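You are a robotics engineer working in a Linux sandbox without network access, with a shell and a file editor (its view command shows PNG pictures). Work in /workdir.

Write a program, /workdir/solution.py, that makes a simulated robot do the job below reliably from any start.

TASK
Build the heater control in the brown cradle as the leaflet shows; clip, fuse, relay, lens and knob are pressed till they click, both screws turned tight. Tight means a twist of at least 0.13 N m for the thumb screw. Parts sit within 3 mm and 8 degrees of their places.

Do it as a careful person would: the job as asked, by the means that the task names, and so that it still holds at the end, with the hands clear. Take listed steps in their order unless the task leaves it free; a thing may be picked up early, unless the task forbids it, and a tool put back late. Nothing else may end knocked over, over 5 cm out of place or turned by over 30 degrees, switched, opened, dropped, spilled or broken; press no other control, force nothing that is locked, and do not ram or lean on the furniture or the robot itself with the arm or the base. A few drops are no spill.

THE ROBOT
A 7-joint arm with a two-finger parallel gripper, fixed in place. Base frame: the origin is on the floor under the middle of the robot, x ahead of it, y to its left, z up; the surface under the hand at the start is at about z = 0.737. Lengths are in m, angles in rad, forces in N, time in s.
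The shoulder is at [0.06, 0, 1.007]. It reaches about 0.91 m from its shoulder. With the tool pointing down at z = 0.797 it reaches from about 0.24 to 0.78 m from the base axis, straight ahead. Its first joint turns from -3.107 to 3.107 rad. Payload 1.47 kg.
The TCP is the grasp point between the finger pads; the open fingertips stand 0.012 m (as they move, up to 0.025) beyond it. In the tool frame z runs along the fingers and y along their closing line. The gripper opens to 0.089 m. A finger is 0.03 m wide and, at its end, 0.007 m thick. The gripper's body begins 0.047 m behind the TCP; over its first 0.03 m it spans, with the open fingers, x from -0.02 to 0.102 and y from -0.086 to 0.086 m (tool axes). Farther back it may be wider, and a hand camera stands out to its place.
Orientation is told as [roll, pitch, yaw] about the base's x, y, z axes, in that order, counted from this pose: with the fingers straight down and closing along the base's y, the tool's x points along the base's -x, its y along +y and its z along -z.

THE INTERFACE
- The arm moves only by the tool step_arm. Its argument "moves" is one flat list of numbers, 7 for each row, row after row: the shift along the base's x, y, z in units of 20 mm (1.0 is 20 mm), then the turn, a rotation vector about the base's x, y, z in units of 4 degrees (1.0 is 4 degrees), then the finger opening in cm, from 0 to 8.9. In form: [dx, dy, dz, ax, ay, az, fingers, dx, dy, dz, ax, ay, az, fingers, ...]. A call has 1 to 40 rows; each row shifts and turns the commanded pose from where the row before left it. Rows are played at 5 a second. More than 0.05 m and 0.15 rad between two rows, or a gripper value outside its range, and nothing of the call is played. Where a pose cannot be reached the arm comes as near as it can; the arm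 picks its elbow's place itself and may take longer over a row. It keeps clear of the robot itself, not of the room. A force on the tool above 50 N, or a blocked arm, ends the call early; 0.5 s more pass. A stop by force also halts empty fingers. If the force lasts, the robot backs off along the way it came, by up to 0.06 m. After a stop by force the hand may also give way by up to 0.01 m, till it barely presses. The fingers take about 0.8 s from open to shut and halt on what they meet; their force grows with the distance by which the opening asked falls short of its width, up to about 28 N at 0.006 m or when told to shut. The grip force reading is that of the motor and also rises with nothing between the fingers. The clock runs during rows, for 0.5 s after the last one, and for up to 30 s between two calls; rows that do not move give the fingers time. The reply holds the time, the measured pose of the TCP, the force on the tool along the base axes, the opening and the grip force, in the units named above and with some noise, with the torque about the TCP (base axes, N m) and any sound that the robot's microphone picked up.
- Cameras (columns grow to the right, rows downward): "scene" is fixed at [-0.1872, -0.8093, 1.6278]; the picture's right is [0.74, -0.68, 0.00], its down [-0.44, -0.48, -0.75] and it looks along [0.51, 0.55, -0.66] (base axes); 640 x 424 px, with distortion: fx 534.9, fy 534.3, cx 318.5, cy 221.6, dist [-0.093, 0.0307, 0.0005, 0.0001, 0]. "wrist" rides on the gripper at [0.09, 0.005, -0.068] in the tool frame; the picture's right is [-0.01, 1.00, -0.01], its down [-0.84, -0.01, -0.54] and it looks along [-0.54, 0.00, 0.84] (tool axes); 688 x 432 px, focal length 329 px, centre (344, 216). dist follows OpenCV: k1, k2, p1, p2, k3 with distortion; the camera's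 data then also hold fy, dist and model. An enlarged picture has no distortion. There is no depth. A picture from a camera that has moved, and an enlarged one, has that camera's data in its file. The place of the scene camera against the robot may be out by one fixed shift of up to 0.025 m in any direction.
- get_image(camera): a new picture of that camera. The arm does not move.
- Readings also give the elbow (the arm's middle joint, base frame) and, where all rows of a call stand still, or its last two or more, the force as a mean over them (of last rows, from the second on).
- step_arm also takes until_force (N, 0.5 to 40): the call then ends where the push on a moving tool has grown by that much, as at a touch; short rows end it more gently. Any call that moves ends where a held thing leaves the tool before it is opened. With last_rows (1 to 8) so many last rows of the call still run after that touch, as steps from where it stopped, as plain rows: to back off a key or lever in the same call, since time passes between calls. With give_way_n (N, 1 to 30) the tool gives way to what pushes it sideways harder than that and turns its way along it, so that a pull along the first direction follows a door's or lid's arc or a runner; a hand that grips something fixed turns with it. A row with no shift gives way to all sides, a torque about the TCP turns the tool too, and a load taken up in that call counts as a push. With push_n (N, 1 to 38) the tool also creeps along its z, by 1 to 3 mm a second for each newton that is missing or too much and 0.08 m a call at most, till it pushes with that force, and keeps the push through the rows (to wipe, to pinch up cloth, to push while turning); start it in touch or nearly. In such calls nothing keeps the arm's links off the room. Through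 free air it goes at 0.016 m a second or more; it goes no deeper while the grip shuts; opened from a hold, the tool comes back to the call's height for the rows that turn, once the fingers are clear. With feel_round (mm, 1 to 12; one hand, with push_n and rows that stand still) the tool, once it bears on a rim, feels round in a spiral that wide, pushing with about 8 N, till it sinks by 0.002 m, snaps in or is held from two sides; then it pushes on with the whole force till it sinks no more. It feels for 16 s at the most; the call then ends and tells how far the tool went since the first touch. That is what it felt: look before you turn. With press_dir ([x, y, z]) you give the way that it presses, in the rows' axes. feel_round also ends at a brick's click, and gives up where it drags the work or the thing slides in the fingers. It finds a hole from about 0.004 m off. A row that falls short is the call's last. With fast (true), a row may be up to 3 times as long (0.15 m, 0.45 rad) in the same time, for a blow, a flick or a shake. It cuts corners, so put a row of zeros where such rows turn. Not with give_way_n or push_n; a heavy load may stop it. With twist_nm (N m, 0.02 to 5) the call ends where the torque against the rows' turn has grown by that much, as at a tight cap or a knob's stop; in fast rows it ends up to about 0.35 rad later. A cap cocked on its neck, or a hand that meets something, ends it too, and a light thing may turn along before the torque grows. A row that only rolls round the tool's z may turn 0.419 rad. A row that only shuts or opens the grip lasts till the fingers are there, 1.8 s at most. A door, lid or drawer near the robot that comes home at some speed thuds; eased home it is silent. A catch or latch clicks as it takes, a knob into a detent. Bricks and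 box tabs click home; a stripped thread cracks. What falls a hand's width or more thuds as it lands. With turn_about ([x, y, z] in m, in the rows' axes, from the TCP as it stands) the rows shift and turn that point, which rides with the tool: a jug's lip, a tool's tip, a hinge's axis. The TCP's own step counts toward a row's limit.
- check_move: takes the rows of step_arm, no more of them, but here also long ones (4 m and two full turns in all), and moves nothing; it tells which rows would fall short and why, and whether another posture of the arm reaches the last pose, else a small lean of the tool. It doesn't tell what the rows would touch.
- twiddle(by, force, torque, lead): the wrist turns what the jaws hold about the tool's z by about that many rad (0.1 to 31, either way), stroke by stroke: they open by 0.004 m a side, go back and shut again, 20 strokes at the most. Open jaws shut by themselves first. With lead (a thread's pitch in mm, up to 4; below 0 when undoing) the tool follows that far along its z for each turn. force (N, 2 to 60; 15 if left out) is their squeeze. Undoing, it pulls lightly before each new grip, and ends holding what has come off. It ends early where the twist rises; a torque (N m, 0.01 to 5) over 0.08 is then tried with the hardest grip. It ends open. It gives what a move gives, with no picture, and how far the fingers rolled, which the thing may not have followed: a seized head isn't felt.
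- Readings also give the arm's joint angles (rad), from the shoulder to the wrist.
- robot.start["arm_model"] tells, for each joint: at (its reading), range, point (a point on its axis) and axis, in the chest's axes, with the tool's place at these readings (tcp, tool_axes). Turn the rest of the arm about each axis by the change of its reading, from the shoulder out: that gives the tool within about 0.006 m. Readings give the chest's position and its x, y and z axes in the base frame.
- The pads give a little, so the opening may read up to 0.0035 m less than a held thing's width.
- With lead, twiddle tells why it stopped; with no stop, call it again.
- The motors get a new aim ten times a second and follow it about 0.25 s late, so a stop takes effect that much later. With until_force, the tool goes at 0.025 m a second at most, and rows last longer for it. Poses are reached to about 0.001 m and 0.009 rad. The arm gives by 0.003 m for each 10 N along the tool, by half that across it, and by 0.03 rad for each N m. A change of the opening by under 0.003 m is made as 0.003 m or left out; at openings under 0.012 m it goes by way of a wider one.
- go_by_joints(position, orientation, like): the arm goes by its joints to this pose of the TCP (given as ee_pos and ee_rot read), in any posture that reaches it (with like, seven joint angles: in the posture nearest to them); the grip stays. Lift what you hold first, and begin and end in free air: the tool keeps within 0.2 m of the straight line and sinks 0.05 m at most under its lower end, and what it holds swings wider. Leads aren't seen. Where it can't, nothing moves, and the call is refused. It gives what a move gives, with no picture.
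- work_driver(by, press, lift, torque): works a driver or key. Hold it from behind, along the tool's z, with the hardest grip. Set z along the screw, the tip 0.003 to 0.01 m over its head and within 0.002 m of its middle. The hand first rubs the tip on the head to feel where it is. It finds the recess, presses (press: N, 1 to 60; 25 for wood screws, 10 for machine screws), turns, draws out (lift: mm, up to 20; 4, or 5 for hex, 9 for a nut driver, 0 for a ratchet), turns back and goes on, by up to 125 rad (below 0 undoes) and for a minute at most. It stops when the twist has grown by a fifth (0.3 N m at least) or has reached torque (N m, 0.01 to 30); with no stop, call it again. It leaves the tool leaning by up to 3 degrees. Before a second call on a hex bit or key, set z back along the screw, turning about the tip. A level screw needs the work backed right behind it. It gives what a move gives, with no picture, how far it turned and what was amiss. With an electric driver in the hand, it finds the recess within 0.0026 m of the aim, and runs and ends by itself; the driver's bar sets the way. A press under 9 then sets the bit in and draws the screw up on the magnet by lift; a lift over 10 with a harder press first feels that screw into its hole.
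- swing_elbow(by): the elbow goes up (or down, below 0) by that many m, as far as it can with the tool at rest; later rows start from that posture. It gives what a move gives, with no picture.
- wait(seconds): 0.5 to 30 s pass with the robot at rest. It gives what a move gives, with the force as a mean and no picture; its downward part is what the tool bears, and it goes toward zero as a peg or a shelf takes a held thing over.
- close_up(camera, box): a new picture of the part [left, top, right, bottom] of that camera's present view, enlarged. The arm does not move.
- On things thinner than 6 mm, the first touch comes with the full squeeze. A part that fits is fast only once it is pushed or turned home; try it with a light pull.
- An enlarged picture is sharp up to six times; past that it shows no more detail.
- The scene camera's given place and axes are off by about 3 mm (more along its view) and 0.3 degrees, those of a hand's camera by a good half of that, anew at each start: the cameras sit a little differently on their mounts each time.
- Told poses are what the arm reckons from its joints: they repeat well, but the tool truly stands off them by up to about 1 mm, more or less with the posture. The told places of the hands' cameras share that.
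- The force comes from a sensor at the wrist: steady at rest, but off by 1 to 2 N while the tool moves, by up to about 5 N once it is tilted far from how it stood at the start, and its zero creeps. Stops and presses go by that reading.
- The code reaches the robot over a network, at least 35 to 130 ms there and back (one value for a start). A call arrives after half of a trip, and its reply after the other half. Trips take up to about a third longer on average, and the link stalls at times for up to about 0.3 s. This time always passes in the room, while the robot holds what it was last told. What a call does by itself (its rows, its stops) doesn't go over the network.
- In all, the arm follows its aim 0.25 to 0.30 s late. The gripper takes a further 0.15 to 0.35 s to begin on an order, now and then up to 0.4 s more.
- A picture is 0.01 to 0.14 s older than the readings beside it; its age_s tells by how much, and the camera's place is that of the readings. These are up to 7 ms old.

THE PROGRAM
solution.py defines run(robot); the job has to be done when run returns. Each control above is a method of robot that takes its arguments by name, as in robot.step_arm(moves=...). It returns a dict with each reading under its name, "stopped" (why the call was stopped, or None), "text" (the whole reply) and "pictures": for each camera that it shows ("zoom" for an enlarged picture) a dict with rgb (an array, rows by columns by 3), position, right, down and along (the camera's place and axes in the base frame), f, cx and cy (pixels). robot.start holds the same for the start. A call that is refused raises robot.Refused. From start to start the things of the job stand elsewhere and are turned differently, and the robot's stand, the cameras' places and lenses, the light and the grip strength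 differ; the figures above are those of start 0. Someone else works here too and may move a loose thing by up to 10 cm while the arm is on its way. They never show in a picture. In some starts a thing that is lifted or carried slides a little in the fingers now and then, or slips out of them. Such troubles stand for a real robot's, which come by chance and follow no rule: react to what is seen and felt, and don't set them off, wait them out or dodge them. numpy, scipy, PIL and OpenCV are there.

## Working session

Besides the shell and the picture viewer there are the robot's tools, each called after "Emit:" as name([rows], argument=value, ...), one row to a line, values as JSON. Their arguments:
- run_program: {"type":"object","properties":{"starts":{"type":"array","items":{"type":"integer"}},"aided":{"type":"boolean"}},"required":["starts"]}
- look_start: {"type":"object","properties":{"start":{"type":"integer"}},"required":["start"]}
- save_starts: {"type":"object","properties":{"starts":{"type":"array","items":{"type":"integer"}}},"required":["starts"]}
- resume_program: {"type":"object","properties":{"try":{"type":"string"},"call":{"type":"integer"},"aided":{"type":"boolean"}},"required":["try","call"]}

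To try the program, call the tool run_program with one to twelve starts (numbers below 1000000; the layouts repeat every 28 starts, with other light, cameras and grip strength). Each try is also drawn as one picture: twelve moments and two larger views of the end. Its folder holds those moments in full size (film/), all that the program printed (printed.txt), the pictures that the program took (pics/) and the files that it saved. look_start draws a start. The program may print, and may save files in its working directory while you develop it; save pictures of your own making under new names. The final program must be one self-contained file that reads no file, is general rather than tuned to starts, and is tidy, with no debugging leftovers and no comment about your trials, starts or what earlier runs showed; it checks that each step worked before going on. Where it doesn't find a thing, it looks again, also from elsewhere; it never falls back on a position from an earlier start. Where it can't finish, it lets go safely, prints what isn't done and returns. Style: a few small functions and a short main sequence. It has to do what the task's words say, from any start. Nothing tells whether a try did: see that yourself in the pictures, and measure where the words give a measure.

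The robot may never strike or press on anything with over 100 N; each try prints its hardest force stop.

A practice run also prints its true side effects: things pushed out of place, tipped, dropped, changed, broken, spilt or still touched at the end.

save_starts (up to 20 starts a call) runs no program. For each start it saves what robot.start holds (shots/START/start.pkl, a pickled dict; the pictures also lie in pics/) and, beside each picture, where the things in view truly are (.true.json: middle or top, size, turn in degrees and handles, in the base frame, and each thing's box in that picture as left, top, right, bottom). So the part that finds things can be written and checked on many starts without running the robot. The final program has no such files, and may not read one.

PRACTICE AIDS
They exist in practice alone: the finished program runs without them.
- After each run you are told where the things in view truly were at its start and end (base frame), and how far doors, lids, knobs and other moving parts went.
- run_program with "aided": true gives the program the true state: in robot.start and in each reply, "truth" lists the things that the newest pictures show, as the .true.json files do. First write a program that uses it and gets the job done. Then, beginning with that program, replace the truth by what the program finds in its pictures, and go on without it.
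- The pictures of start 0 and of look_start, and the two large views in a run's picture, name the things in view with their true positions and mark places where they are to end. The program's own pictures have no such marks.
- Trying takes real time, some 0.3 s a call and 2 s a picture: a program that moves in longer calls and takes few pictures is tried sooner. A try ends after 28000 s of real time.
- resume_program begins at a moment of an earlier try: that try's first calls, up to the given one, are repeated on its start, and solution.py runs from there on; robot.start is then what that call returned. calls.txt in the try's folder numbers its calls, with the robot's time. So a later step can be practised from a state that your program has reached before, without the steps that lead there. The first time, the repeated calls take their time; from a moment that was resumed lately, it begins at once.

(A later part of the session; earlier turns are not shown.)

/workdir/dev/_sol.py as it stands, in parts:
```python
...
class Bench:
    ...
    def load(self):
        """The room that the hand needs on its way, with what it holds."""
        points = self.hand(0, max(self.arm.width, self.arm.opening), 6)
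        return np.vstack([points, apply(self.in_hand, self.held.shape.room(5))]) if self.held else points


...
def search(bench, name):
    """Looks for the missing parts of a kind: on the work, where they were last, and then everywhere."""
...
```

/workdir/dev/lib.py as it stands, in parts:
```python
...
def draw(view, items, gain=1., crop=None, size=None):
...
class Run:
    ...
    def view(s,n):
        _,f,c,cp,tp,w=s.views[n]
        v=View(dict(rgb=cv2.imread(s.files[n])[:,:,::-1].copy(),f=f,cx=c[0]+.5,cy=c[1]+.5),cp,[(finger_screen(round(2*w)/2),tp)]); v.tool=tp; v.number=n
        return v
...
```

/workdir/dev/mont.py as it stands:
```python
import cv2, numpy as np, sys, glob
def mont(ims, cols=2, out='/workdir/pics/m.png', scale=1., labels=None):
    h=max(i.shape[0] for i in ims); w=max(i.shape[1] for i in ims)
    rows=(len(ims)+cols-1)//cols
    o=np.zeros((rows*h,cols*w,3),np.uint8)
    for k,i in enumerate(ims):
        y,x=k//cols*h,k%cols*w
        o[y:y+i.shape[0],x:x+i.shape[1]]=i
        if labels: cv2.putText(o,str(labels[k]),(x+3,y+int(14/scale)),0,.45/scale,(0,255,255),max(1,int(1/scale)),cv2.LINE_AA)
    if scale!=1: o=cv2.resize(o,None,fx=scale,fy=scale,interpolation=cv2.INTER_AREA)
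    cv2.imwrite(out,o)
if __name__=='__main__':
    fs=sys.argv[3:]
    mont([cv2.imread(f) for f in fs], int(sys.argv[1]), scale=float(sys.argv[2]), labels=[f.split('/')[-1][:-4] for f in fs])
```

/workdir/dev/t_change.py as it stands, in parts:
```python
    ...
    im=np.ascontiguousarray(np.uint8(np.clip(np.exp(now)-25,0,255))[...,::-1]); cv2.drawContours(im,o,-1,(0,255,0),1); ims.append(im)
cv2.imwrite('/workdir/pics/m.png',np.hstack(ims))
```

Emit:
run_program(starts=[8,12,10,1])

```text
start 8: the program ran to its end; ended at 2575 s after 1555 calls; force stops 2, the hardest at 50 N; side effects: the hand isn't clear of hc neon; picture: runs/037_start8/film.png
truly, at the start (base frame, m): grey chassis middle [0.099, 0.713, 0.752], turned 63.0 degrees; ceramic terminal block middle [-0.059, 0.487, 0.741], turned -178.0 degrees; brass terminal middle [0.257, 0.359, 0.745], turned -9.0 degrees; brass terminal middle [0.595, 0.38, 0.745], turned 108.0 degrees; brass terminal middle [0.526, 0.079, 0.745], turned 38.0 degrees; bimetal cut-out middle [0.127, 0.426, 0.744], turned -165.0 degrees; yellow capacitor middle [-0.003, 0.633, 0.744], turned -87.0 degrees; cord grommet middle [0.047, 0.558, 0.744], turned -26.0 degrees; cord grommet middle [0.365, 0.5, 0.744], turned 62.0 degrees; neon lamp middle [0.497, 0.255, 0.747], turned -137.0 degrees; white cam spindle middle [-0.147, 0.651, 0.76], turned 3.0 degrees; green reset plunger middle [0.44, 0.229, 0.762], turned -38.0 degrees; cream cover middle [0.458, 0.377, 0.748], turned 38.0 degrees; copper saddle clip middle [-0.091, 0.689, 0.741], turned -60.0 degrees; red fuse carrier middle [-0.126, 0.592, 0.74], turned -126.0 degrees; blue relay middle [0.197, 0.584, 0.744], turned -34.0 degrees
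truly, at the end (base frame, m): grey chassis middle [0.28, 0.428, 0.758], turned -38.0 degrees; ceramic terminal block middle [0.242, 0.458, 0.751], turned 142.0 degrees; bimetal cut-out middle [0.276, 0.431, 0.753], turned -38.0 degrees; yellow capacitor middle [0.301, 0.43, 0.753], turned -38.0 degrees; cord grommet middle [0.213, 0.481, 0.754], turned 141.0 degrees; cord grommet middle [0.347, 0.376, 0.753], turned -38.0 degrees; neon lamp middle [0.581, 0.312, 0.739], turned 10.0 degrees; white cam spindle middle [0.314, 0.402, 0.769], turned -132.0 degrees; green reset plunger middle [0.219, 0.457, 0.764], turned 21.0 degrees; cream cover middle [0.458, 0.377, 0.748], turned 38.0 degrees; copper saddle clip middle [0.276, 0.431, 0.756], turned -38.0 degrees; red fuse carrier middle [0.259, 0.444, 0.754], turned 142.0 degrees; blue relay middle [0.287, 0.412, 0.756], turned -38.0 degrees; thumb screw middle [0.229, 0.295, 0.744], turned -81.0 degrees; thumb screw middle [0.278, 0.24, 0.744], turned -64.0 degrees; amber lens middle [0.525, 0.242, 0.742], turned 127.0 degrees
chassis: TEST DROP
block: TEST DROP
terminal: TEST DROP
terminal: TEST DROP
terminal: the arm stopped on its way (stopped in row 6: the held thing left the tool; the commanded pose is now the measured one)
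terminal: TEST DROP
cut-out: TEST DROP
clip: TEST DROP
capacitor: TEST DROP
relay: TEST DROP
fuse: TEST DROP
grommet: TEST DROP
grommet: the arm stopped on its way (stopped in row 9: the held thing left the tool; the commanded pose is now the measured one)
grommet: the grommet does not go home
grommet: the grommet has slipped
grommet: the arm stopped: stopped in row 3: the force on the tool changed by as much as was asked; the commanded pose now lies on the row's line, as far along as the tool got
grommet: TEST DROP
grommet: the jaws missed the grommet
grommet: the jaws missed the grommet
grommet: the jaws missed the grommet
grommet: the jaws missed the grommet
plunger: TEST DROP
spindle: TEST DROP
spindle: the arm stopped on its way (stopped in row 10: the held thing left the tool; the commanded pose is now the measured one)
spindle: the arm stopped on its way (stopped in row 7: the held thing left the tool; the commanded pose is now the measured one)
spindle: the fingers met something by the spindle
spindle: the jaws missed the spindle
lamp: TEST DROP
lamp: the jaws missed the lamp
lamp: the lamp is not where it was
lamp: the lamp has slipped
lamp: the lamp is not where it was
lamp: the jaws missed the lamp
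lamp: the jaws missed the lamp
lamp: the jaws missed the lamp
lamp: the jaws missed the lamp
lamp: the jaws missed the lamp
<run_path>.Failure: the lamp could not be fitted

start 12: the program ran to its end; ended at 772 s after 477 calls; force stops 0; side effects: none; picture: runs/037_start12/film.png
truly, at the start (base frame, m): grey chassis middle [0.31, 0.658, 0.756], turned -20.0 degrees; ceramic terminal block middle [0.173, 0.494, 0.745], turned -118.0 degrees; brass terminal middle [0.69, -0.043, 0.749], turned -133.0 degrees; brass terminal middle [0.512, 0.184, 0.749], turned 53.0 degrees; brass terminal middle [0.516, 0.08, 0.749], turned -179.0 degrees; bimetal cut-out middle [0.24, 0.398, 0.748], turned -23.0 degrees; yellow capacitor middle [0.547, 0.409, 0.748], turned 133.0 degrees; cord grommet middle [0.278, 0.382, 0.748], turned -48.0 degrees; cord grommet middle [0.579, 0.461, 0.748], turned -105.0 degrees; neon lamp middle [0.751, 0.323, 0.751], turned -156.0 degrees; white cam spindle middle [0.282, 0.466, 0.764], turned -6.0 degrees; green reset plunger middle [0.654, 0.102, 0.766], turned -49.0 degrees; cream cover middle [0.858, 0.085, 0.752], turned -172.0 degrees; copper saddle clip middle [0.425, 0.249, 0.745], turned 129.0 degrees; red fuse carrier middle [0.385, 0.48, 0.744], turned -64.0 degrees; blue relay middle [0.399, 0.405, 0.748], turned 175.0 degrees
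truly, at the end (base frame, m): grey chassis middle [0.535, 0.328, 0.762], turned -49.0 degrees; ceramic terminal block middle [0.503, 0.365, 0.755], turned 131.0 degrees; bimetal cut-out middle [0.326, 0.385, 0.744], turned -157.0 degrees; yellow capacitor middle [0.547, 0.409, 0.748], turned 133.0 degrees; cord grommet middle [0.278, 0.382, 0.748], turned -48.0 degrees; cord grommet middle [0.579, 0.461, 0.748], turned -105.0 degrees; white cam spindle middle [0.282, 0.465, 0.764], turned -5.0 degrees; green reset plunger middle [0.654, 0.102, 0.766], turned -49.0 degrees; cream cover middle [0.858, 0.085, 0.752], turned -172.0 degrees; copper saddle clip middle [0.425, 0.249, 0.745], turned 129.0 degrees; red fuse carrier middle [0.385, 0.48, 0.744], turned -64.0 degrees; blue relay middle [0.399, 0.405, 0.748], turned 175.0 degrees; thumb screw middle [0.804, 0.18, 0.748], turned -57.0 degrees; thumb screw middle [0.484, 0.245, 0.748], turned 99.0 degrees
chassis: TEST DROP
block: TEST DROP
terminal: TEST DROP
terminal: TEST DROP
terminal: TEST DROP
cut-out: TEST DROP
<run_path>.Failure: no cut-out is to be seen

start 10: the program ran to its end; ended at 1735 s after 1066 calls; force stops 0; side effects: the hand isn't clear of hc reset; picture: runs/037_start10/film.png
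truly, at the start (base frame, m): grey chassis middle [0.486, 0.19, 0.754], turned 37.0 degrees; ceramic terminal block middle [0.31, 0.306, 0.742], turned 72.0 degrees; brass terminal middle [0.571, 0.021, 0.746], turned -33.0 degrees; brass terminal middle [0.6, -0.018, 0.746], turned -150.0 degrees; brass terminal middle [0.521, -0.057, 0.746], turned 9.0 degrees; bimetal cut-out middle [0.569, 0.407, 0.745], turned 112.0 degrees; yellow capacitor middle [0.47, 0.386, 0.745], turned -31.0 degrees; cord grommet middle [0.365, 0.035, 0.745], turned 13.0 degrees; cord grommet middle [0.296, -0.053, 0.745], turned -95.0 degrees; neon lamp middle [0.32, -0.437, 0.748], turned -94.0 degrees; white cam spindle middle [0.413, 0.414, 0.762], turned -107.0 degrees; green reset plunger middle [0.418, -0.26, 0.765], turned -87.0 degrees; cream cover middle [0.57, -0.302, 0.749], turned -11.0 degrees; copper saddle clip middle [0.406, -0.115, 0.742], turned 168.0 degrees; red fuse carrier middle [0.349, 0.21, 0.741], turned 26.0 degrees; blue relay middle [0.72, 0.231, 0.745], turned -142.0 degrees
truly, at the end (base frame, m): grey chassis middle [0.458, -0.01, 0.76], turned -87.0 degrees; ceramic terminal block middle [0.456, 0.043, 0.752], turned 92.0 degrees; brass terminal middle [0.442, 0.043, 0.762], turned -87.0 degrees; brass terminal middle [0.456, 0.043, 0.762], turned -87.0 degrees; brass terminal middle [0.47, 0.044, 0.762], turned -88.0 degrees; bimetal cut-out middle [0.458, -0.004, 0.755], turned -87.0 degrees; yellow capacitor middle [0.476, -0.026, 0.755], turned -87.0 degrees; cord grommet middle [0.464, -0.103, 0.755], turned -87.0 degrees; cord grommet middle [0.454, 0.082, 0.755], turned 93.0 degrees; neon lamp middle [0.32, -0.437, 0.748], turned -94.0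 degrees; white cam spindle middle [0.413, 0.414, 0.762], turned -107.0 degrees; green reset plunger middle [0.535, -0.409, 0.74], turned 0.0 degrees; cream cover middle [0.57, -0.302, 0.749], turned -11.0 degrees; copper saddle clip middle [0.458, -0.004, 0.758], turned 94.0 degrees; red fuse carrier middle [0.457, 0.018, 0.756], turned -87.0 degrees; blue relay middle [0.45, -0.027, 0.758], turned -87.0 degrees
chassis: TEST DROP
block: TEST DROP
terminal: TEST DROP
terminal: TEST DROP
terminal: TEST DROP
cut-out: TEST DROP
clip: TEST DROP
capacitor: TEST DROP
relay: TEST DROP
relay: the arm stopped on its way (stopped in row 7: the held thing left the tool; the commanded pose is now the measured one)
fuse: TEST DROP
grommet: TEST DROP
grommet: TEST DROP
plunger: TEST DROP
<run_path>.Failure: the plunger could not be fitted

start 1: the program ran to its end; ended at 2585 s after 1542 calls; force stops 0; side effects: the hand isn't clear of hc screw0; picture: runs/037_start1/film.png
truly, at the start (base frame, m): grey chassis middle [0.819, 0.216, 0.764], turned -165.0 degrees; ceramic terminal block middle [0.13, 0.414, 0.751], turned 168.0 degrees; brass terminal middle [0.69, -0.033, 0.755], turned 91.0 degrees; brass terminal middle [0.335, 0.136, 0.755], turned -34.0 degrees; brass terminal middle [0.371, 0.102, 0.755], turned -170.0 degrees; bimetal cut-out middle [0.459, 0.412, 0.754], turned 20.0 degrees; yellow capacitor middle [0.377, 0.65, 0.754], turned -158.0 degrees; cord grommet middle [0.163, 0.363, 0.754], turned 26.0 degrees; cord grommet middle [0.337, 0.167, 0.754], turned -44.0 degrees; neon lamp middle [0.482, 0.462, 0.758], turned -57.0 degrees; white cam spindle middle [0.202, 0.316, 0.772], turned -125.0 degrees; green reset plunger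 middle [0.563, 0.094, 0.775], turned -47.0 degrees; cream cover middle [0.285, 0.522, 0.759], turned 116.0 degrees; copper saddle clip middle [0.427, 0.504, 0.751], turned 149.0 degrees; red fuse carrier middle [0.113, 0.515, 0.75], turned -11.0 degrees; blue relay middle [0.261, 0.4, 0.754], turned 25.0 degrees
truly, at the end (base frame, m): grey chassis middle [0.436, 0.312, 0.77], turned -47.0 degrees; cord grommet middle [0.369, 0.384, 0.765], turned 133.0 degrees; white cam spindle middle [0.47, 0.276, 0.783], turned -138.0 degrees; green reset plunger middle [0.37, 0.357, 0.777], turned -3.0 degrees; cream cover middle [0.436, 0.312, 0.779], turned -47.0 degrees; thumb screw middle [0.397, 0.382, 0.8], turned 67.0 degrees; thumb screw middle [0.672, 0.151, 0.754], turned -22.0 degrees; amber lens middle [0.605, 0.258, 0.752], turned 52.0 degrees; dial knob middle [0.318, 0.25, 0.754], turned -92.0 degrees; heater control leaflet middle [0.652, 0.543, 0.876], turned -46.0 degrees
chassis: TEST DROP
block: TEST DROP
terminal: TEST DROP
terminal: TEST DROP
terminal: TEST DROP
cut-out: TEST DROP
clip: TEST DROP
clip: the arm stopped on its way (out of reach)
clip: the arm stopped on its way (out of reach)
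clip: the arm stopped on its way (out of reach)
clip: the arm stopped on its way (out of reach)
clip: the arm stopped on its way (out of reach)
clip: the arm stopped on its way (out of reach)
clip: the arm stopped on its way (stopped in row 1: the arm was blocked (arm near the robot's body); the commanded pose is now the measured one)
clip: the arm stopped on its way (out of reach)
capacitor: TEST DROP
relay: TEST DROP
fuse: TEST DROP
grommet: TEST DROP
grommet: TEST DROP
grommet: the arm stopped on its way (out of reach)
grommet: the arm stopped on its way (out of reach)
grommet: the arm stopped on its way (out of reach)
grommet: the arm stopped on its way (out of reach)
grommet: the arm stopped on its way (out of reach)
grommet: the arm stopped on its way (out of reach)
plunger: TEST DROP
spindle: TEST DROP
lamp: the jaws missed the lamp
lamp: TEST DROP
cover: TEST DROP
screw: the arm stopped on its way (stopped in row 7: the held thing left the tool; the commanded pose is now the measured one)
screw: TEST DROP
screw: the arm stopped on its way (out of reach)
screw: the arm stopped on its way (out of reach)
screw: the arm stopped on its way (out of reach)
screw: the arm stopped on its way (out of reach)
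screw: the arm stopped on its way (out of reach)
screw: the arm stopped on its way (out of reach)
screw: the arm stopped on its way (out of reach)
screw: the arm stopped on its way (out of reach)
<run_path>.Failure: the screw could not be fitted
```

```bash
cd /workdir/dev && ./sm '037*' | sed -E 's/<([0-9]+)  DROP>/*\1/g'
```

```text
037_start1 t2585 c226 r2088 rack 57 [0.75, 0.5] [250.97 -74.27 -0.03] [-0. 0. -0.06]|chas *107 (0.1)|bloc *155 (0.9)|term *198 (0.0)|term *250 x2(-0.4)|term p *308 (0.1)|cut- *356 (-0.3)|clip p p *430 <449 arm stopped on its way (out of reach> p <463 arm stopped on its way (out of reach> p <477 arm stopped on its way (out of reach> p <491 arm stopped on its way (out of reach> p <505 arm stopped on its way (out of reach> p <519 arm stopped on its way (out of reach> <520 arm stopped on its way (stopped in r> p <534 arm stopped on its way (out of reach> p p (1.4) P20(-0.2)|capa *596 (0.3)|rela p *656 p x3(1.1) P32(-0.1)|fuse p *752 x3(2.8) P6(0.1)|grom *809 (1.6) P24(-0.2)|grom *866 p <897 arm stopped on its way (out of reach> p <911 arm stopped on its way (out of reach> p <925 arm stopped on its way (out of reach> p <939 arm stopped on its way (out of reach> p <953 arm stopped on its way (out of reach> p <967 arm stopped on its way (out of reach> p p p (2.3) P26(-0.2)|plun *1048 p r (-0.1)|spin *1120 (0.0)|lamp p p p p p <1274 jaws missed the lamp> p *1302 p p (-0.3)|cove *1371 (0.1)|scre p <1424 arm stopped on its way (stopped in r> p r *1486 r (5.6) <1535 arm stopped on its way (out of reach> <1536 arm stopped on its way (out of reach> <1537 arm stopped on its way (out of reach> <1538 arm stopped on its way (out of reach> <1539 arm stopped on its way (out of reach> <1540 arm stopped on its way (out of reach> <1541 arm stopped on its way (out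 of reach> <1542 arm stopped on its way (out of reach>
037_start8 t2575 c242 r2011 rack 57 [0.79, 0.54] [291.02 -86.04 -0.02] [-0.01 -0.01 0.03]|chas *85 (0.1)|bloc *122 (0.0)|term *169 (-0.2)|term *207 p p <249 arm stopped on its way (stopped in r> p p (-0.3)|term p p p *355 p p x2(-0.4)|cut- *427 p p p x3(3.5) P1(-0.3)|clip *585 p (1.2) P16(-0.3)|capa *656 p (-0.2)|rela p *726 p (3.1) P22(-0.4)|fuse p *819 x3(0.7) P10(-0.4)|grom *887 <903 arm stopped on its way (stopped in r> p (1.9) P40(1.6) P39(1.7) <982 grommet does not go home> seat[1.0, 0.2, 6.0, 1.7] <1037 grommet has slipped> p <1055 arm stopped: stopped in row 3: the f> p x22(2.8) P16(0.2)|grom p p *1179 <1192 jaws missed the grommet> <1200 jaws missed the grommet> <1208 jaws missed the grommet> <1216 jaws missed the grommet> (2.3) P19(-0.5)|plun *1261 (-1.7)|spin *1302 <1317 arm stopped on its way (stopped in r> <1332 arm stopped on its way (stopped in r> <1353 fingers met something by the spindle> <1361 jaws missed the spindle> p (-0.3)|lamp *1409 <1422 jaws missed the lamp> <1424 lamp is not where it was> <1439 lamp has slipped> p <1445 lamp is not where it was> <1470 jaws missed the lamp> <1478 jaws missed the lamp> p p <1512 jaws missed the lamp> <1520 jaws missed the lamp> p p <1555 jaws missed the lamp>
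037_start10 t1735 c156 r1362 rack 59 [0.83, 0.51] [268.05 -79.55 -0.04] [ 0. -0.02 -0.01]|chas *104 (0.3)|bloc *142 p (0.8)|term *196 x2(0.1)|term *238 x2(-0.1)|term p p *304 p (0.0)|cut- *364 (-0.3)|clip p p *437 (1.1) P17(-0.2)|capa *485 (3.4) P1(-0.1)|rela p p *564 p <600 arm stopped on its way (stopped in r> p (1.2) P35(0.0)|fuse p p *700 (1.4) P17(-0.0)|grom *753 (1.2) P16(-0.5)|grom p *830 p (-0.6) seat[-1.0, 2.7, -0.0, 0.8]|plun *887 p p p p p p p p p p p p p
037_start12 t772 c105 r648 rack 63 [0.79, 0.56] [288.04 -85.14 -0.05] [ 0. -0.01 -0.08]|chas p *139 (-0.2)|bloc *177 (1.0)|term *216 (0.0)|term *266 p p (-0.5)|term p *356 p x2(-0.2)|cut- *414
```

```bash
cd /workdir/dev && ./lg 037_start1 436 'SAVE|settle' | head -12; ./tx 037_start1 448 449 420;  ./tx 037_start1 519 520 420; ./tx 037_start1 896 897 420; ./lg 037_start1 885 'SAVE|settle' | grep aside | head -1; ./lg 037_start1 1520 'SAVE|settle' | head -8; ./tx 037_start1 1534 1536 420
```

```text
436 identify 436 361 clip [1. . -.] 7 [.87 .88 .94 1.] clip [1. -. .] 7 [.83 .76 .94 .99]
437 identify 437 238 lamp [1. -. -.] 4 [.66 .73 .88 .95]
439 identify 439 312 clip [1. -. .] 7 [.88 .92 .93 1.] clip [1. -. -.] 7 [.86 .93 .93 1.]
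439 aside clip merit .26 w 12.7 mid [-8.2 -. 22.5] | f/l [-184. -10.] lift 2.4 gap 5 tw 57 | f/l [-210. 61.] lift .0 gap 8 tw 148
442 take clip 442 .84 foot -.0 [1. . .] [-.58 .09 -.]
446 shut 12.8 12.69 [-.16 .31 .02] [.2 . .2]
447 hold clip 447 .92 [.04 .57 .] [.01 .12 .05] 12.8
449 TROUBLE the arm stopped on its way (out of reach)
451 put [-.66 -.09 1.25] [. -.3 .5]
455 identify 455 293 clip [1. -. -.] 7 [.86 .93 .94 1.] clip [1. . -.] 7 [.84 .85 .94 1.]
455 aside clip merit .40 w 12.7 mid [-5.7 . 23.7] | f/l [-150. -10.] lift 2.7 gap 8 tw 35 | f/l [-210. 61.] lift 4.0 gap 5 tw 144
457 take clip 457 .9 foot -.0 [1. -. -.] [.07 -.08 .]

=== 448  {} 6   time: 737.3 pos: [0.3372 0.5476 0.8065] rot: [0.0 -0.173 3.07] F: [0.1 -0.3 -0.3] w: 0.0128 ff: 27.7 q: [-1.71 -0.794 2.615 1.45 0.583 1.131 0.805] 
=== 449  {} 15   time: 740.7 pos: [0.2194 0.4917 0.7972] rot: [0.005 0.785 2.721] F: [0.2 -0.4 -0.1] w: 0.0128 ff: 27.8 q: [-1.189 -0.686 2.648 1.806 -0.476 1.079 2.239] out of reach approached as far as the arm can: row 11 (row 11: the arm would meet the robot's body; short by 0.009 m and 0.052 rad) 


=== 519  {} 17   time: 865.0 pos: [0.1786 0.4976 0.7924] rot: [-0.002 0.593 3.014] F: [0.0 -0.3 -0.1] w: 0.0128 ff: 28.5 q: [-1.07 -0.538 2.566 2.042 -0.456 0.757 2.033] out of reach approached as far as the arm can: row 11 (row 11: the arm would meet the robot's body; short by 0.004 m and 0.105 rad) 
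=== 520  {} 12   time: 865.8 pos: [0.1786 0.4974 0.7923] rot: [-0.002 0.592 3.014] F: [0.1 -0.2 0.0] w: 0.0128 ff: 28.1 q: [-1.072 -0.536 2.567 2.044 -0.456 0.757 2.032] stops so far: 1 stopped in row 1: the arm was blocked (arm near the robot's body); the commanded pose is now the measured one 


=== 896  {} 6   time: 1477.5 pos: [0.2049 0.4068 0.8015] rot: [0.006 -0.176 2.62] F: [0.1 -0.1 0.0] w: 0.0172 ff: 27.4 q: [-1.353 -0.199 2.531 2.377 0.496 0.642 1.304] stops so far: 1 
=== 897  {} 14   time: 1481.2 pos: [0.1627 0.4697 0.7881] rot: [-0.01 1.005 2.614] F: [0.1 -0.3 0.1] w: 0.0172 ff: 28.0 q: [-1.243 -0.782 2.896 1.67 -0.604 1.421 2.508] out of reach approached as far as the arm can: row 12 (row 12: the arm would meet the robot's body; short by 0.008 m and 0.122 rad) stops so far: 1 

889 aside grommet merit .38 w 17.2 mid [-7.3 -. 18.4] | f/l [-210. -10.] lift 6.1 gap 8 tw 79 | f/l [-210. 64.] lift .0 gap 8 tw 150
1520 hold screw 1520 .8 [.07 .39 -.] [.01 .02 .] 19.2
1523 hold screw 1523 .7 [-. -.26 -.45] [. -.08 .] 19.2
1525 top [-7.99 1.96 12.22] [-.2 -.3 2.7]
1527 hold screw 1527 .76 [. -.28 .09] [.02 -.08 .] 19.2
1528 host cover 1528 .82 [.09 .9 .05] [.01 .03 .12]
1531 down 0 [.42 -.72 5.57] [-.3 -.8 1.3]
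1532 twiddle [397. 381.7 828.5] [.4 . .1] 28.8 : 3.997 strokes: 2 None
1535 TROUBLE the arm stopped on its way (out of reach)

=== 1534  {} 4   time: 2573.6 pos: [0.397 0.3814 0.8501] rot: [-0.003 0.0 0.789] F: [0.2 0.1 0.0] w: 0.0288 ff: 0.1 q: [-1.145 -0.853 1.773 1.981 0.934 1.157 2.583] stops so far: 1 
=== 1535  {} 28   time: 2575.9 pos: [0.396 0.3814 0.8494] rot: [-0.005 -0.002 0.115] F: [0.1 0.0 -0.1] w: 0.0288 ff: 0.0 q: [-1.176 -1.642 1.3 1.934 1.538 1.847 3.061] out of reach approached as far as the arm can: row 8 (row 8: joint 7 at its end (1 is at the shoulder); short by 0.001 m and 0.105 rad) stops so far: 1 
=== 1536  {} 7   time: 2577.2 pos: [0.3963 0.3822 0.8503] rot: [-0.002 0.01 0.117] F: [0.4 0.0 0.3] w: 0.0288 ff: 0.1 q: [-1.192 -1.651 1.29 1.922 1.548 1.873 3.06] out of reach approached as far as the arm can: row 3 (row 3: joint 7 at its end (1 is at the shoulder); short by 0.014 m and 0.087 rad) stops so far: 1 
```

```bash
cd /workdir/dev && cat > jh.py <<'E'
import re,glob,sys,numpy as np
for d in sorted(glob.glob('/workdir/runs/'+sys.argv[1])):
    prev=None; ev=[]; n=0; mx=0
    for blk in open(d+'/text.txt').read().split('=== ')[1:]:
        m=re.search(r'joint angles: \[(.*?)\]',blk)
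        if not m: continue
        q=np.array(eval(m[1])); c,name=blk.split()[:2]; n+=name=='swing_elbow'; mx=max(mx,abs(q[2]))
        if prev is not None and (abs(q[2])>1.57)!=(abs(prev[2])>1.57): ev.append(f"\n   {c} {name[:5]} {prev[:4].round(1)}>{q[:4].round(1)} {re.search(r'ee_pos: (.*)',blk)[1]}")
        prev=q
    print(d[-11:],'swings',n,'max q3',mx,len(ev),*ev[:int(sys.argv[2])])
E
python3 jh.py '03[467]*' 4; python3 -c "
import pickle;s=pickle.load(open('/workdir/shots/1/start.pkl','rb'));m=s['arm_model']
for k in m: print(k,m[k])"
```

```text
034_start11 swings 8 max q3 1.208 0
034_start12 swings 0 max q3 0.625 0
/034_start5 swings 23 max q3 3.081 7 
   5 step_ [ 0.6  0.4 -1.1  1.3]>[ 1.4  1.5 -1.8  1.8] [0.5425, 0.0837, 0.8601] 
   13 step_ [ 1.4  1.3 -1.7  2.1]>[ 1.   1.  -1.4  1.8] [0.5549, 0.0307, 0.8593] 
   15 step_ [ 1.   1.  -1.4  1.8]>[ 1.4  1.1 -1.6  2.1] [0.5334, 0.0526, 0.8421] 
   17 step_ [ 1.4  1.1 -1.6  2.1]>[ 0.6  1.  -1.4  1.7] [0.5487, -0.1232, 0.8604]
/034_start7 swings 10 max q3 1.115 0
/034_start8 swings 6 max q3 1.871 4 
   13 step_ [0.4 0.4 0.8 2.1]>[-0.4  0.2  1.6  2.5] [0.2215, 0.4349, 0.8583] 
   15 step_ [-0.4  0.2  1.6  2.5]>[0.2 0.5 1.1 2.1] [0.2313, 0.4678, 0.8409] 
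   25 step_ [-0.3  0.8  1.4  2.1]>[-1.   0.2  1.9  2.6] [0.314, 0.36, 0.8579] 
   27 step_ [-1.   0.2  1.9  2.6]>[-0.1  0.4  1.1  2.2] [0.3319, 0.3889, 0.8416]
/034_start9 swings 13 max q3 2.857 2 
   32 step_ [ 0.7 -0.8 -0.8  2.3]>[ 2.8 -0.8 -2.2  1.3] [0.6993, 0.261, 0.9834] 
   79 step_ [ 2.9 -0.6 -2.4  1.7]>[ 1.9 -0.3 -1.2  2.5] [0.3673, 0.3304, 0.9029]
036_start11 swings 18 max q3 1.351 0
036_start12 swings 0 max q3 1.086 0
036_start13 swings 6 max q3 1.025 0
/036_start8 swings 11 max q3 1.262 0
/037_start1 swings 92 max q3 3.067 2 
   3 step_ [-1.7 -0.7  1.   1.8]>[-2.  -0.6  1.7  1.4] [0.56, 0.0003, 1.1099] 
   1535 step_ [-1.1 -0.9  1.8  2. ]>[-1.2 -1.6  1.3  1.9] [0.396, 0.3814, 0.8494]
037_start10 swings 31 max q3 2.512 2 
   3 step_ [-1.8 -0.7  1.   1.8]>[-2.  -0.6  1.7  1.3] [0.5608, 0.0007, 1.1097] 
   15 step_ [-2.   0.1  2.1  2.5]>[-1.3  0.5  1.3  2.2] [0.4695, 0.033, 0.8558]
037_start12 swings 7 max q3 1.211 0
/037_start8 swings 41 max q3 1.18 0
at [-1.67429, -0.77178, 1.03725, 1.97711, 0.64455, 1.61356, 2.38028]
range [[-3.05433, 3.05433], [-2.02458, 2.05949], [-3.05433, 3.05433], [-0.05236, 3.15905], [-3.05433, 3.05433], [-1.65806, 3.10669], [-3.05433, 3.05433]]
point [[0.06, 0.0, 0.0], [0.06, 0.0, 0.0], [0.0811, 0.2032, 0.21], [0.1241, 0.1795, 0.2286], [0.4021, -0.0208, 0.3051], [0.4021, -0.0208, 0.3051], [0.4572, -0.0732, 0.2081]]
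axis [[0.0, 0.0, 1.0], [0.9947, -0.1033, 0.0], [0.072, 0.6937, 0.7167], [0.5696, 0.5612, -0.6005], [0.7237, -0.6888, 0.0426], [0.6895, 0.7243, -0.0002], [-0.0002, 0.0, -1.0]]
slides [False, False, False, False, False, False, False]
tcp [0.4571, -0.0732, 0.0583]
tool_axes [[-1.0, -0.0005, 0.0002], [-0.0005, 1.0, 0.0], [-0.0002, 0.0, -1.0]]
```

```bash
cd /workdir/dev && ./lg 037_start12 414 'SAVE|settle| there' | head -12; echo; ./lg 037_start10 887 'SAVE|settle|take|shut|hold' | head -14; python3 - <<'E'
from lib import *
ims=[]
for run,ns in(('037_start12',(419,)),('037_start8',(1188,1418,1466,980,1311))):
    r=Run(run)
    for n in ns:
        n=min(r.views,key=lambda k:abs(k-n)); im=draw(r.view(n),[]); cv2.putText(im,f'{run} {n}',(5,20),0,.6,(0,255,255),2); ims.append(im)
cv2.imwrite('/workdir/pics/m.png',np.vstack([np.hstack(ims[i:i+2]) for i in range(0,len(ims),2)]))
E
```

```text
414 TROUBLE TEST DROP
416 fallen 397 416 .01
419 identify 419 525 clip [1. -. .] 6 [.4 .67 .35 1.]
419 identify 419 312 clip [. 1. -.] 6 [.49 .47 .58 1.]
419 identify 419 201 clip [-. 1. .] 6 [.36 .48 .27 1.]
426 identify 426 603 clip [-. 1. .] 6 [.4 .44 .5 1.]
426 identify 426 313 clip [-. 1. .] 6 [.61 .53 .83 .99] clip [. 1. .] 6 [.58 .46 .83 1.]
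426 identify 426 187 capacitor [-. . 1.] -0 [.24 .66 .43 .56]
426 identify 426 234 capacitor [-. . 1.] -0 [.28 .66 .52 .58]
426 identify 426 80 lamp [. . 1.] -0 [.2 .41 .3 .59]
427 identify 427 221 capacitor [-. . 1.] -0 [.28 .62 .5 .62]
427 identify 427 83 lamp [. . 1.] -0 [.21 .4 .32 .62]

887 TROUBLE TEST DROP
889 fallen 874 889 .03
892 identify 892 750
892 identify 892 417
892 identify 892 275
893 identify 893 296 plunger [1. . -.] 4 [.63 .81 .89 1.] plunger [1. -. .] 4 [.56 .65 .89 .98]
895 identify 895 256
895 identify 895 115
895 identify 895 125
895 there plunger 895 .83 .99
895 aside plunger merit .17 w 42.3 mid [-12. . 20.] | f/l [-175. .] lift 5.1 gap 3 tw -35 | f/l [-180. .] lift .7 gap 8 tw -40
907 put [.67 -.18 .04] [-1.2 .5 .5]
911 identify 911 384 plunger [1. . .] 4 [.72 .88 .98 1.] plunger [1. -. .] 4 [.69 .82 .95 1.]
911 aside plunger merit .92 w 8.4 mid [6.3 . 21.3] | f/l [90. .] lift 3.4 gap 8 tw 50 | f/l [30. -.] lift .0 gap 8 tw 110
```

View /workdir/pics/m.png

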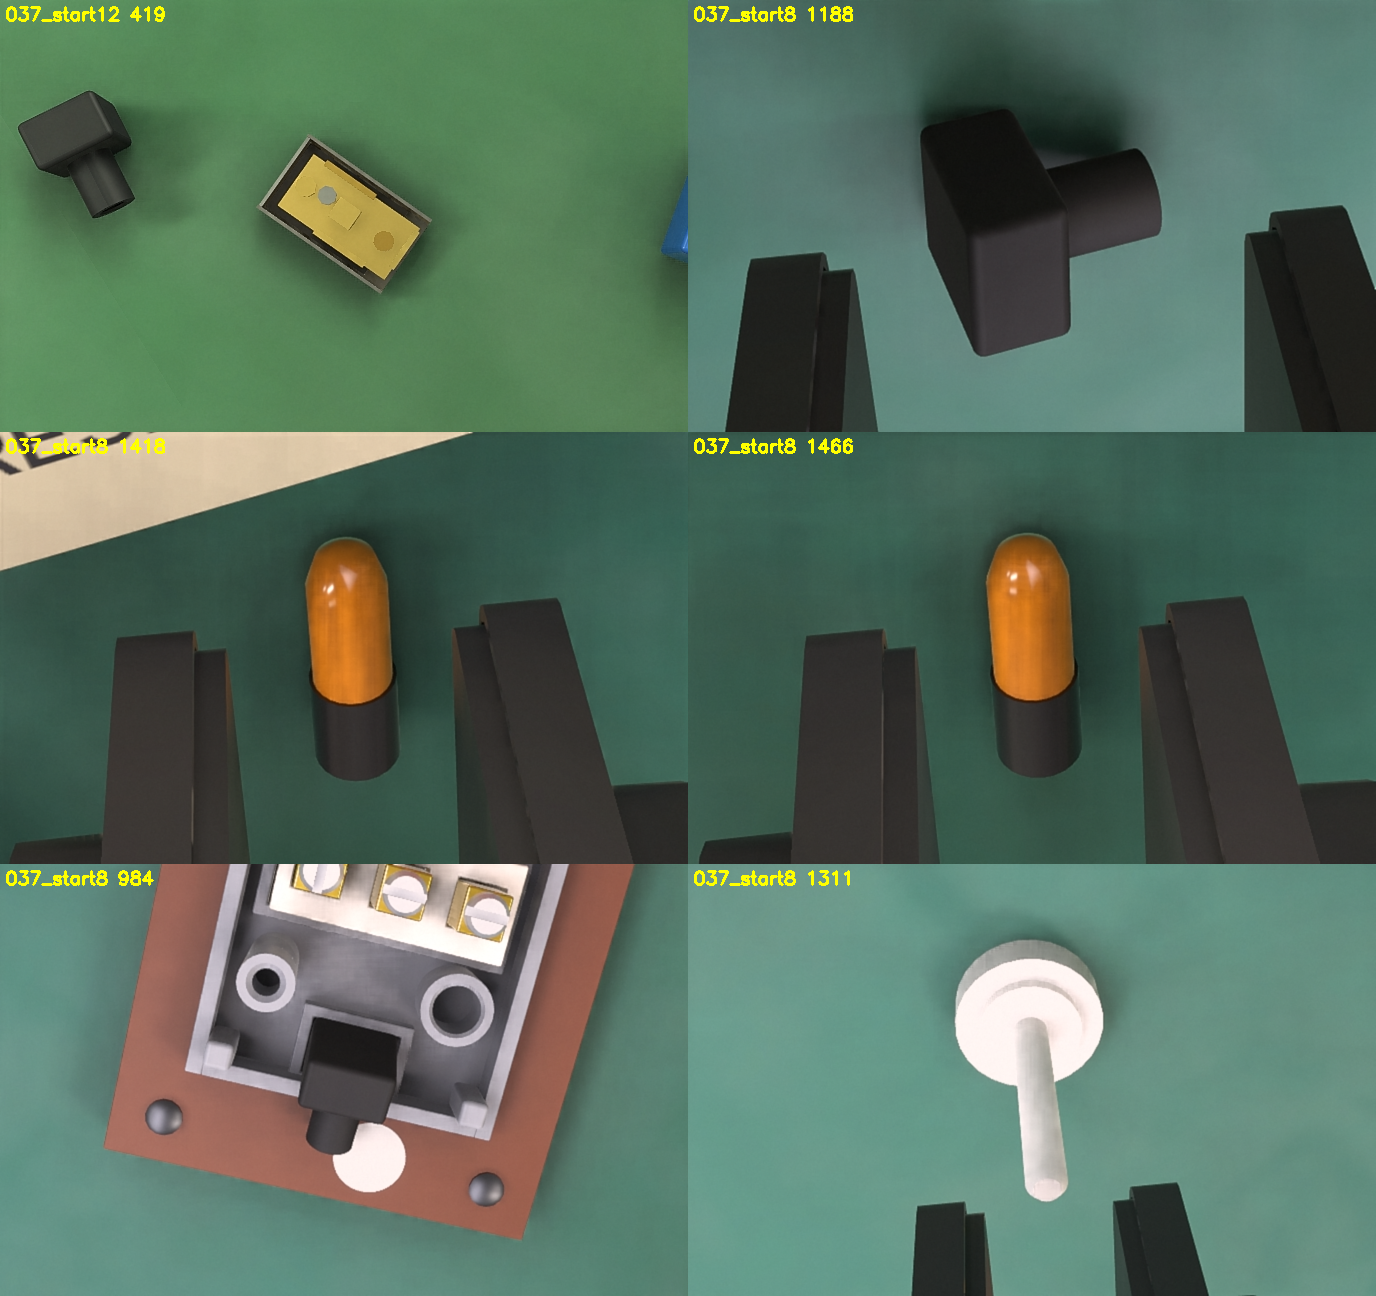

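```bash
cd /workdir/dev && ./lg 037_start8 903 'SAVE|settle|hold|host' | awk '$1<1060' | cut -c1-150 | grep -v "identify [0-9]* [0-9]*$" | head -42; echo; ./lg 037_start8 1179 'SAVE|settle|hold|host' | awk '$1<1201' | cut -c1-150; grep -B12 "force on the tool r\|above 50\|50 N" ../runs/037_start8/text.txt | grep "===" | head
```

```text
903 TROUBLE the arm stopped on its way (stopped in row 9: the held thing left the tool; the commanded pose is now the measured one)
905 fallen 874 905 .07
909 identify 909 284 grommet [1. . .] 5 [.86 .92 .95 1.] grommet [1. -. -.] 5 [.86 .92 .95 1.]
912 identify 912 287 grommet [1. . -.] 5 [.87 .91 .95 1.] grommet [1. -. .] 5 [.87 .91 .95 1.]
912 aside grommet merit .20 w 14.8 mid [-11.1 -. 18.6] | f/l [-180. -5.] lift 6.1 gap 8 tw 82 | f/l [-180. 69.] lift 1.6 gap 8 tw 144
915 take grommet 915 .96 foot -.0 [1. -. .] [.01 -.01 -.]
918 shut 14.9 14.84 [.03 -.15 -.11] [-.1 -.5 .]
922 put [.02 1.33 -.51] [.5 .2 .7]
926 identify 926 330 grommet [-. -. 1.] -0 [.58 .44 .83 1.] grommet [-. 1. .] 7 [.54 .4 .77 1.]
926 grip grommet merit .09 w 14.8 mid [3.9 . 25.6] | f/l [-177. .] lift .0 gap 8 tw 88 | f/l [-218. -.] lift 5.7 gap 3 tw 111
929 take grommet 929 .51 foot -.0 [. . 1.] [1.91 -.04 -.]
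932 shut 14.9 14.84 [-.16 -.63 .41] [-.1 -.5 .4]
941 down 0 [.27 .08 1.88] [-.1 -.8 .6]
948 touch [.46 .47 3.68]
961 press False [1.66 -1.03 1.58] [-2.5 -7.8 39.8] [-.57 -7.27 -24.14]
969 touch [-.14 .07 2.18]
981 press False [-.14 -.33 1.68] [-2.5 -8.1 39.4] [-2.59 -7.82 -22.14]
982 TROUBLE the grommet does not go home
984 identify 984 82 grommet [-. . 1.] 12 [.63 .58 .44 .99] grommet [-. . 1.] 9 [.61 .52 .46 1.]
984 identify 984 69 grommet [-. -. 1.] 12 [.41 .48 .31 .98]
984 identify 984 82 grommet [-. -. 1.] 15 [.54 .47 .43 .99] grommet [-. -. 1.] 12 [.49 .48 .44 .98]
984 seat grommet [.97 .18 6.04] 1.72
986 fish grommet 28 [-84.4 -1.78 46.33] [.55 .01 .88]
987 pinched 10.3 [1.5 -3.7 2.1]
994 fallen 874 994 1.99 20.0 22.38 94.5 .0 10.62 3.88 98.88 19.5 38.62 .0 13.5 9.12 2.5 10.25 8.75 9.88 52.75 2.5 77.88 16.0 28.75 44.62 6.0
996 fish grommet 14 [-13.93 4.23 54.87] [-.04 .03 2.44]
997 pinched .0 [1.3 . 2.1]
1000 fallen 874 1000 2.01 20.88 23.25 103.5 11.25 7.5 92.12 4.62 16.62 38.0 2.5 4.75 55.12 9.88 3.62 48.5 19.5 5.12 29.5 7.25 3.5 27.12 48.75 7.25
1002 fish grommet 15 [84.07 2.45 43.75] [-.09 -.14 4.56]
1003 pinched .0 [-.1 -.5 .1]
1006 fallen 874 1006 2.04 19.75 23.75 94.5 9.62 3.75 6.62 94.75 4.62 8.0 36.88 2.5 6.88 59.38 9.0 2.88 48.38 18.25 4.5 26.12 5.75 3.5 27.62 54.88 7.75
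1008 fish grommet 14 [-14.28 3.58 54.87] [.03 -.17 2.54]
1009 pinched .0 [1.2 .2 2.2]
1012 fallen 874 1012 1.9 20.88 23.5 99.12 10.0 4.75 7.5 97.0 9.25 35.38 .0 13.62 2.5 8.62 31.75 11.12 2.62 46.12 17.25 4.88 31.12 7.25 3.5 24.5 47.38 
1014 fish grommet 17 [84.3 -.81 43.77] [.43 -.03 -1.16]
1015 pinched .0 [-.1 -.6 .1]
1018 fallen 874 1018 2.15 18.5 25.12 62.38 16.88 6.0 110.0 6.88 23.12 110.0 4.0 50.0 22.12 14.12 17.25 35.5 53.75 6.0
1020 fish grommet 15 [-14.87 3.52 54.88] [.54 .91 2.53]
1021 pinched .0 [1.1 -.7 2.]
1026 identify 1026 254 grommet [-. -. 1.] -0 [.85 .89 .97 1.] grommet [-. . 1.] -0 [.85 .89 .96 1.]
1028 identify 1028 285 grommet [-. -. 1.] -0 [.88 .91 .95 1.] grommet [-. -. 1.] -0 [.88 .91 .95 1.]
1028 grip grommet merit .12 w 14.8 mid [3.9 -. 25.6] | f/l [-202. -.] lift .0 gap 8 tw 91 | f/l [-218. -.] lift 5.7 gap 3 tw 111

1179 TROUBLE TEST DROP
1181 fallen 1140 1181 .13
1184 identify 1184 284 grommet [-. . 1.] -0 [.65 .61 .87 1.] grommet [1. . -.] 5 [.57 .46 .75 1.]
1186 identify 1186 320 grommet [-. . 1.] 0 [.62 .53 .86 1.] grommet [1. . -.] 5 [.56 .36 .78 1.]
1186 grip grommet merit .56 w 19.5 mid [-6. -. 23.6] | f/l [-249. -.] lift .0 gap 8 tw 126 | f/l [-128. -.] lift 2.3 gap 5 tw 1
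1188 take grommet 1188 .64 foot -.0 [-. . 1.] [-1.43 -.57 .]
1191 shut 10.8 19.48 [.17 1.6 3.09] [-.2 -.5 4.5]
1192 TROUBLE the jaws missed the grommet
1194 identify 1194 325 grommet [-. . 1.] 0 [.52 .35 .81 1.]
1194 grip grommet merit .58 w 19.5 mid [-6. -. 23.6] | f/l [-232. .] lift .0 gap 8 tw 109 | f/l [-128. -.] lift 2.3 gap 5 tw 1
1196 take grommet 1196 .43 foot -.0 [-. . 1.] [.45 -.74 .]
1199 shut 22.1 19.48 [.38 -.53 -.5] [-.4 -.6 .2]
1200 TROUBLE the jaws missed the grommet
```

```bash
cd /workdir/dev && ./lg 037_start8 1302 'SAVE|settle|host' | awk '$1<1515' | cut -c1-140 | grep -v "identify [0-9]* [0-9]*$" | sed -E 's/(identify [0-9]+ [0-9]+ [a-z-]+ \[[^]]*\] [-0-9]+ \[[^]]*\]).*/\1/' | head -80
```

```text
1302 TROUBLE TEST DROP
1304 fallen 1288 1304 .07
1307 identify 1307 558 spindle [. . 1.] 0 [.9 .75 .96 1.]
1309 identify 1309 553 spindle [. . 1.] 0 [.85 .66 .95 1.]
1309 grip spindle merit .95 w 5.6 mid [-. . 33.4] | f/l [-184. .] lift .0 gap 8 tw 106 | f/l [-218. .] lift .0 gap 8 tw 96
1311 take spindle 1311 .84 foot -.01 [-. -. 1.] [.07 -.06 .]
1314 shut 5.6 5.56 [-.31 .45 .83] [-.6 -.5 .2]
1315 hold spindle 1315 .67 [-.1 .25 -.] [. .18 .] 5.6
1317 TROUBLE the arm stopped on its way (stopped in row 10: the held thing left the tool; the commanded pose is now the measured one)
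1319 fallen 1288 1319 .05
1322 identify 1322 702 spindle [. -. 1.] 0 [.89 .83 .96 1.]
1324 identify 1324 557 spindle [. . 1.] 0 [.86 .69 .95 1.]
1324 grip spindle merit .93 w 5.6 mid [-. . 33.4] | f/l [-200. .] lift .0 gap 8 tw 111 | f/l [-238. .] lift .0 gap 8 tw 116
1326 take spindle 1326 .86 foot -.01 [-. -. 1.] [-.14 .19 .]
1329 shut 5.6 5.56 [-.14 -.35 .93] [-.9 -.6 .2]
1330 hold spindle 1330 .78 [.17 -.17 -.] [.08 .06 -.] 5.6
1332 TROUBLE the arm stopped on its way (stopped in row 7: the held thing left the tool; the commanded pose is now the measured one)
1334 fallen 1288 1334 .06
1346 identify 1346 725 spindle [1. -. -.] 13 [.85 .86 .93 1.]
1348 identify 1348 548 spindle [1. -. -.] 13 [.87 .93 .89 1.]
1348 aside spindle merit .43 w 5.6 mid [1.5 . 23.1] | f/l [-200. -20.] lift 10.3 gap 8 tw 63 | f/l [-180. 68.] lift .0 gap 8 tw 142
1351 take spindle 1351 .9 foot -.0 [.97 -. -.22] [1.24 -.81 -.]
1353 TROUBLE the fingers met something by the spindle
1355 identify 1355 551 spindle [1. -. -.] 14 [.87 .93 .91 1.]
1355 aside spindle merit .43 w 5.6 mid [1.5 . 23.1] | f/l [-200. -20.] lift 10.3 gap 8 tw 63 | f/l [-180. 68.] lift .0 gap 8 tw 142
1357 take spindle 1357 .91 foot -.0 [.97 -. -.22] [1.14 -.31 -.]
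1360 shut .0 5.56 [.41 1.79 3.75] [.4 -.9 4.6]
1361 TROUBLE the jaws missed the spindle
1363 identify 1363 551 spindle [1. -. -.] 13 [.87 .92 .92 1.]
1363 aside spindle merit .44 w 5.6 mid [-1.4 . 24.2] | f/l [-225. -20.] lift 10.3 gap 8 tw 80 | f/l [-180. 68.] lift .0 gap 8 tw 140
1365 take spindle 1365 .91 foot -.0 [.97 -. -.22] [.95 -.8 -.]
1368 shut 5.6 5.56 [.21 -.21 .21] [-1.1 -.3 .5]
1369 hold spindle 1369 .67 [.57 .09 .] [.01 .04 .03] 5.6
1372 put [.1 -.02 1.4] [. -.3 .6]
1376 identify 1376 556 spindle [. . 1.] 0 [.88 .76 .95 1.]
1376 grip spindle merit .94 w 5.6 mid [-. . 33.4] | f/l [-239. .] lift .0 gap 8 tw 141 | f/l [-258. .] lift .0 gap 8 tw 136
1378 take spindle 1378 .87 foot -.01 [-. -. 1.] [-.22 -.25 .]
1381 shut 5.6 5.56 [.47 .29 .13] [-.7 -.6 .4]
1382 hold spindle 1382 .77 [.05 -.06 -.] [.02 .1 -.] 5.6
1385 hold spindle 1385 .76 [. .12 .73] [.03 .85 .] 5.6
1391 down 0 [-.31 .08 -.29] [-.9 -1.2 3.2]
1394 there spindle 1394 .85 .98
1394 seat spindle [.04 .11 .16] .28
1398 identify 1398 74 lamp [. -. 1.] 0 [.79 .78 .8 .99]
1398 grip lamp merit .63 w 6.8 mid [9. . 23.6] | f/l [-225. .] lift .0 gap 8 tw 76 | f/l [82. .] lift .0 gap 5 tw 153
1400 take lamp 1400 .78 foot -.0 [-. -. 1.] [.07 -.05 -.]
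1403 shut 6.7 6.77 [.57 -.04 .06] [-.6 -.4 .2]
1404 hold lamp 1404 .71 [.22 .13 .] [. -.03 .] 6.7
1409 TROUBLE TEST DROP
1411 fallen 1396 1411 .03
1414 identify 1414 176 lamp [1. . .] 4 [.7 .8 .87 .97]
1416 identify 1416 163 lamp [1. . -.] 4 [.69 .81 .88 .96]
1416 aside lamp merit -.14 w 6.8 mid [-9.9 -. 24.4] | f/l [-66. -5.] lift 5.5 gap 8 tw -68 | f/l [-60. 70.] lift .6 gap 8 tw -136
1418 take lamp 1418 .8 foot .0 [1. . -.] [.15 .13 .]
1421 shut .0 6.77 [.37 .99 -.67] [-.6 -.6 .3]
1422 TROUBLE the jaws missed the lamp
1424 there lamp 1424 .02 .16
1424 TROUBLE the lamp is not where it was
1426 fallen 1396 1426 .04
1429 identify 1429 180 lamp [1. -. .] 4 [.71 .82 .88 .99]
1432 identify 1432 165 lamp [1. . -.] 4 [.69 .81 .89 .97]
1432 aside lamp merit -.13 w 6.8 mid [-9.9 . 24.4] | f/l [-47. -5.] lift 5.5 gap 8 tw -87 | f/l [-60. 70.] lift .6 gap 8 tw -136
1435 take lamp 1435 .81 foot .0 [1. . -.] [.15 -.27 .]
1438 shut 5.3 6.77 [-.32 -1. 3.3] [-1.4 -1.2 4.5]
1439 hold lamp 1439 .25 [.15 -.32 .] [-. .01 -.02] 5.3
1439 TROUBLE the lamp has slipped
1441 put [-.14 -1. -4.58] [-.7 -.4 .3]
1445 there lamp 1445 .01 .21
1445 TROUBLE the lamp is not where it was
1447 fallen 1396 1447 .09
1461 identify 1461 209 lamp [1. -. .] 4 [.77 .77 .87 .98]
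1463 identify 1463 165 lamp [1. . -.] 4 [.69 .82 .89 .96]
1463 aside lamp merit -.12 w 6.8 mid [-9.9 . 24.4] | f/l [-47. -5.] lift 5.5 gap 8 tw -88 | f/l [-60. 70.] lift .6 gap 8 tw -136
1466 take lamp 1466 .81 foot .0 [1. . -.] [.42 -.25 .]
1469 shut .0 6.77 [.6 -1.29 2.92] [-.5 -.8 4.9]
1470 TROUBLE the jaws missed the lamp
1472 identify 1472 176 lamp [1. -. .] 4 [.75 .81 .9 .99]
1472 aside lamp merit -.04 w 6.8 mid [-9.9 -. 24.4] | f/l [-47. -5.] lift 5.5 gap 8 tw -87 | f/l [-60. 70.] lift .6 gap 8 tw -136
1474 take lamp 1474 .81 foot .0 [1. -. -.] [.13 .24 .]
1477 shut .0 6.77 [.56 -.76 2.72] [-1. -1.2 4.9]
```

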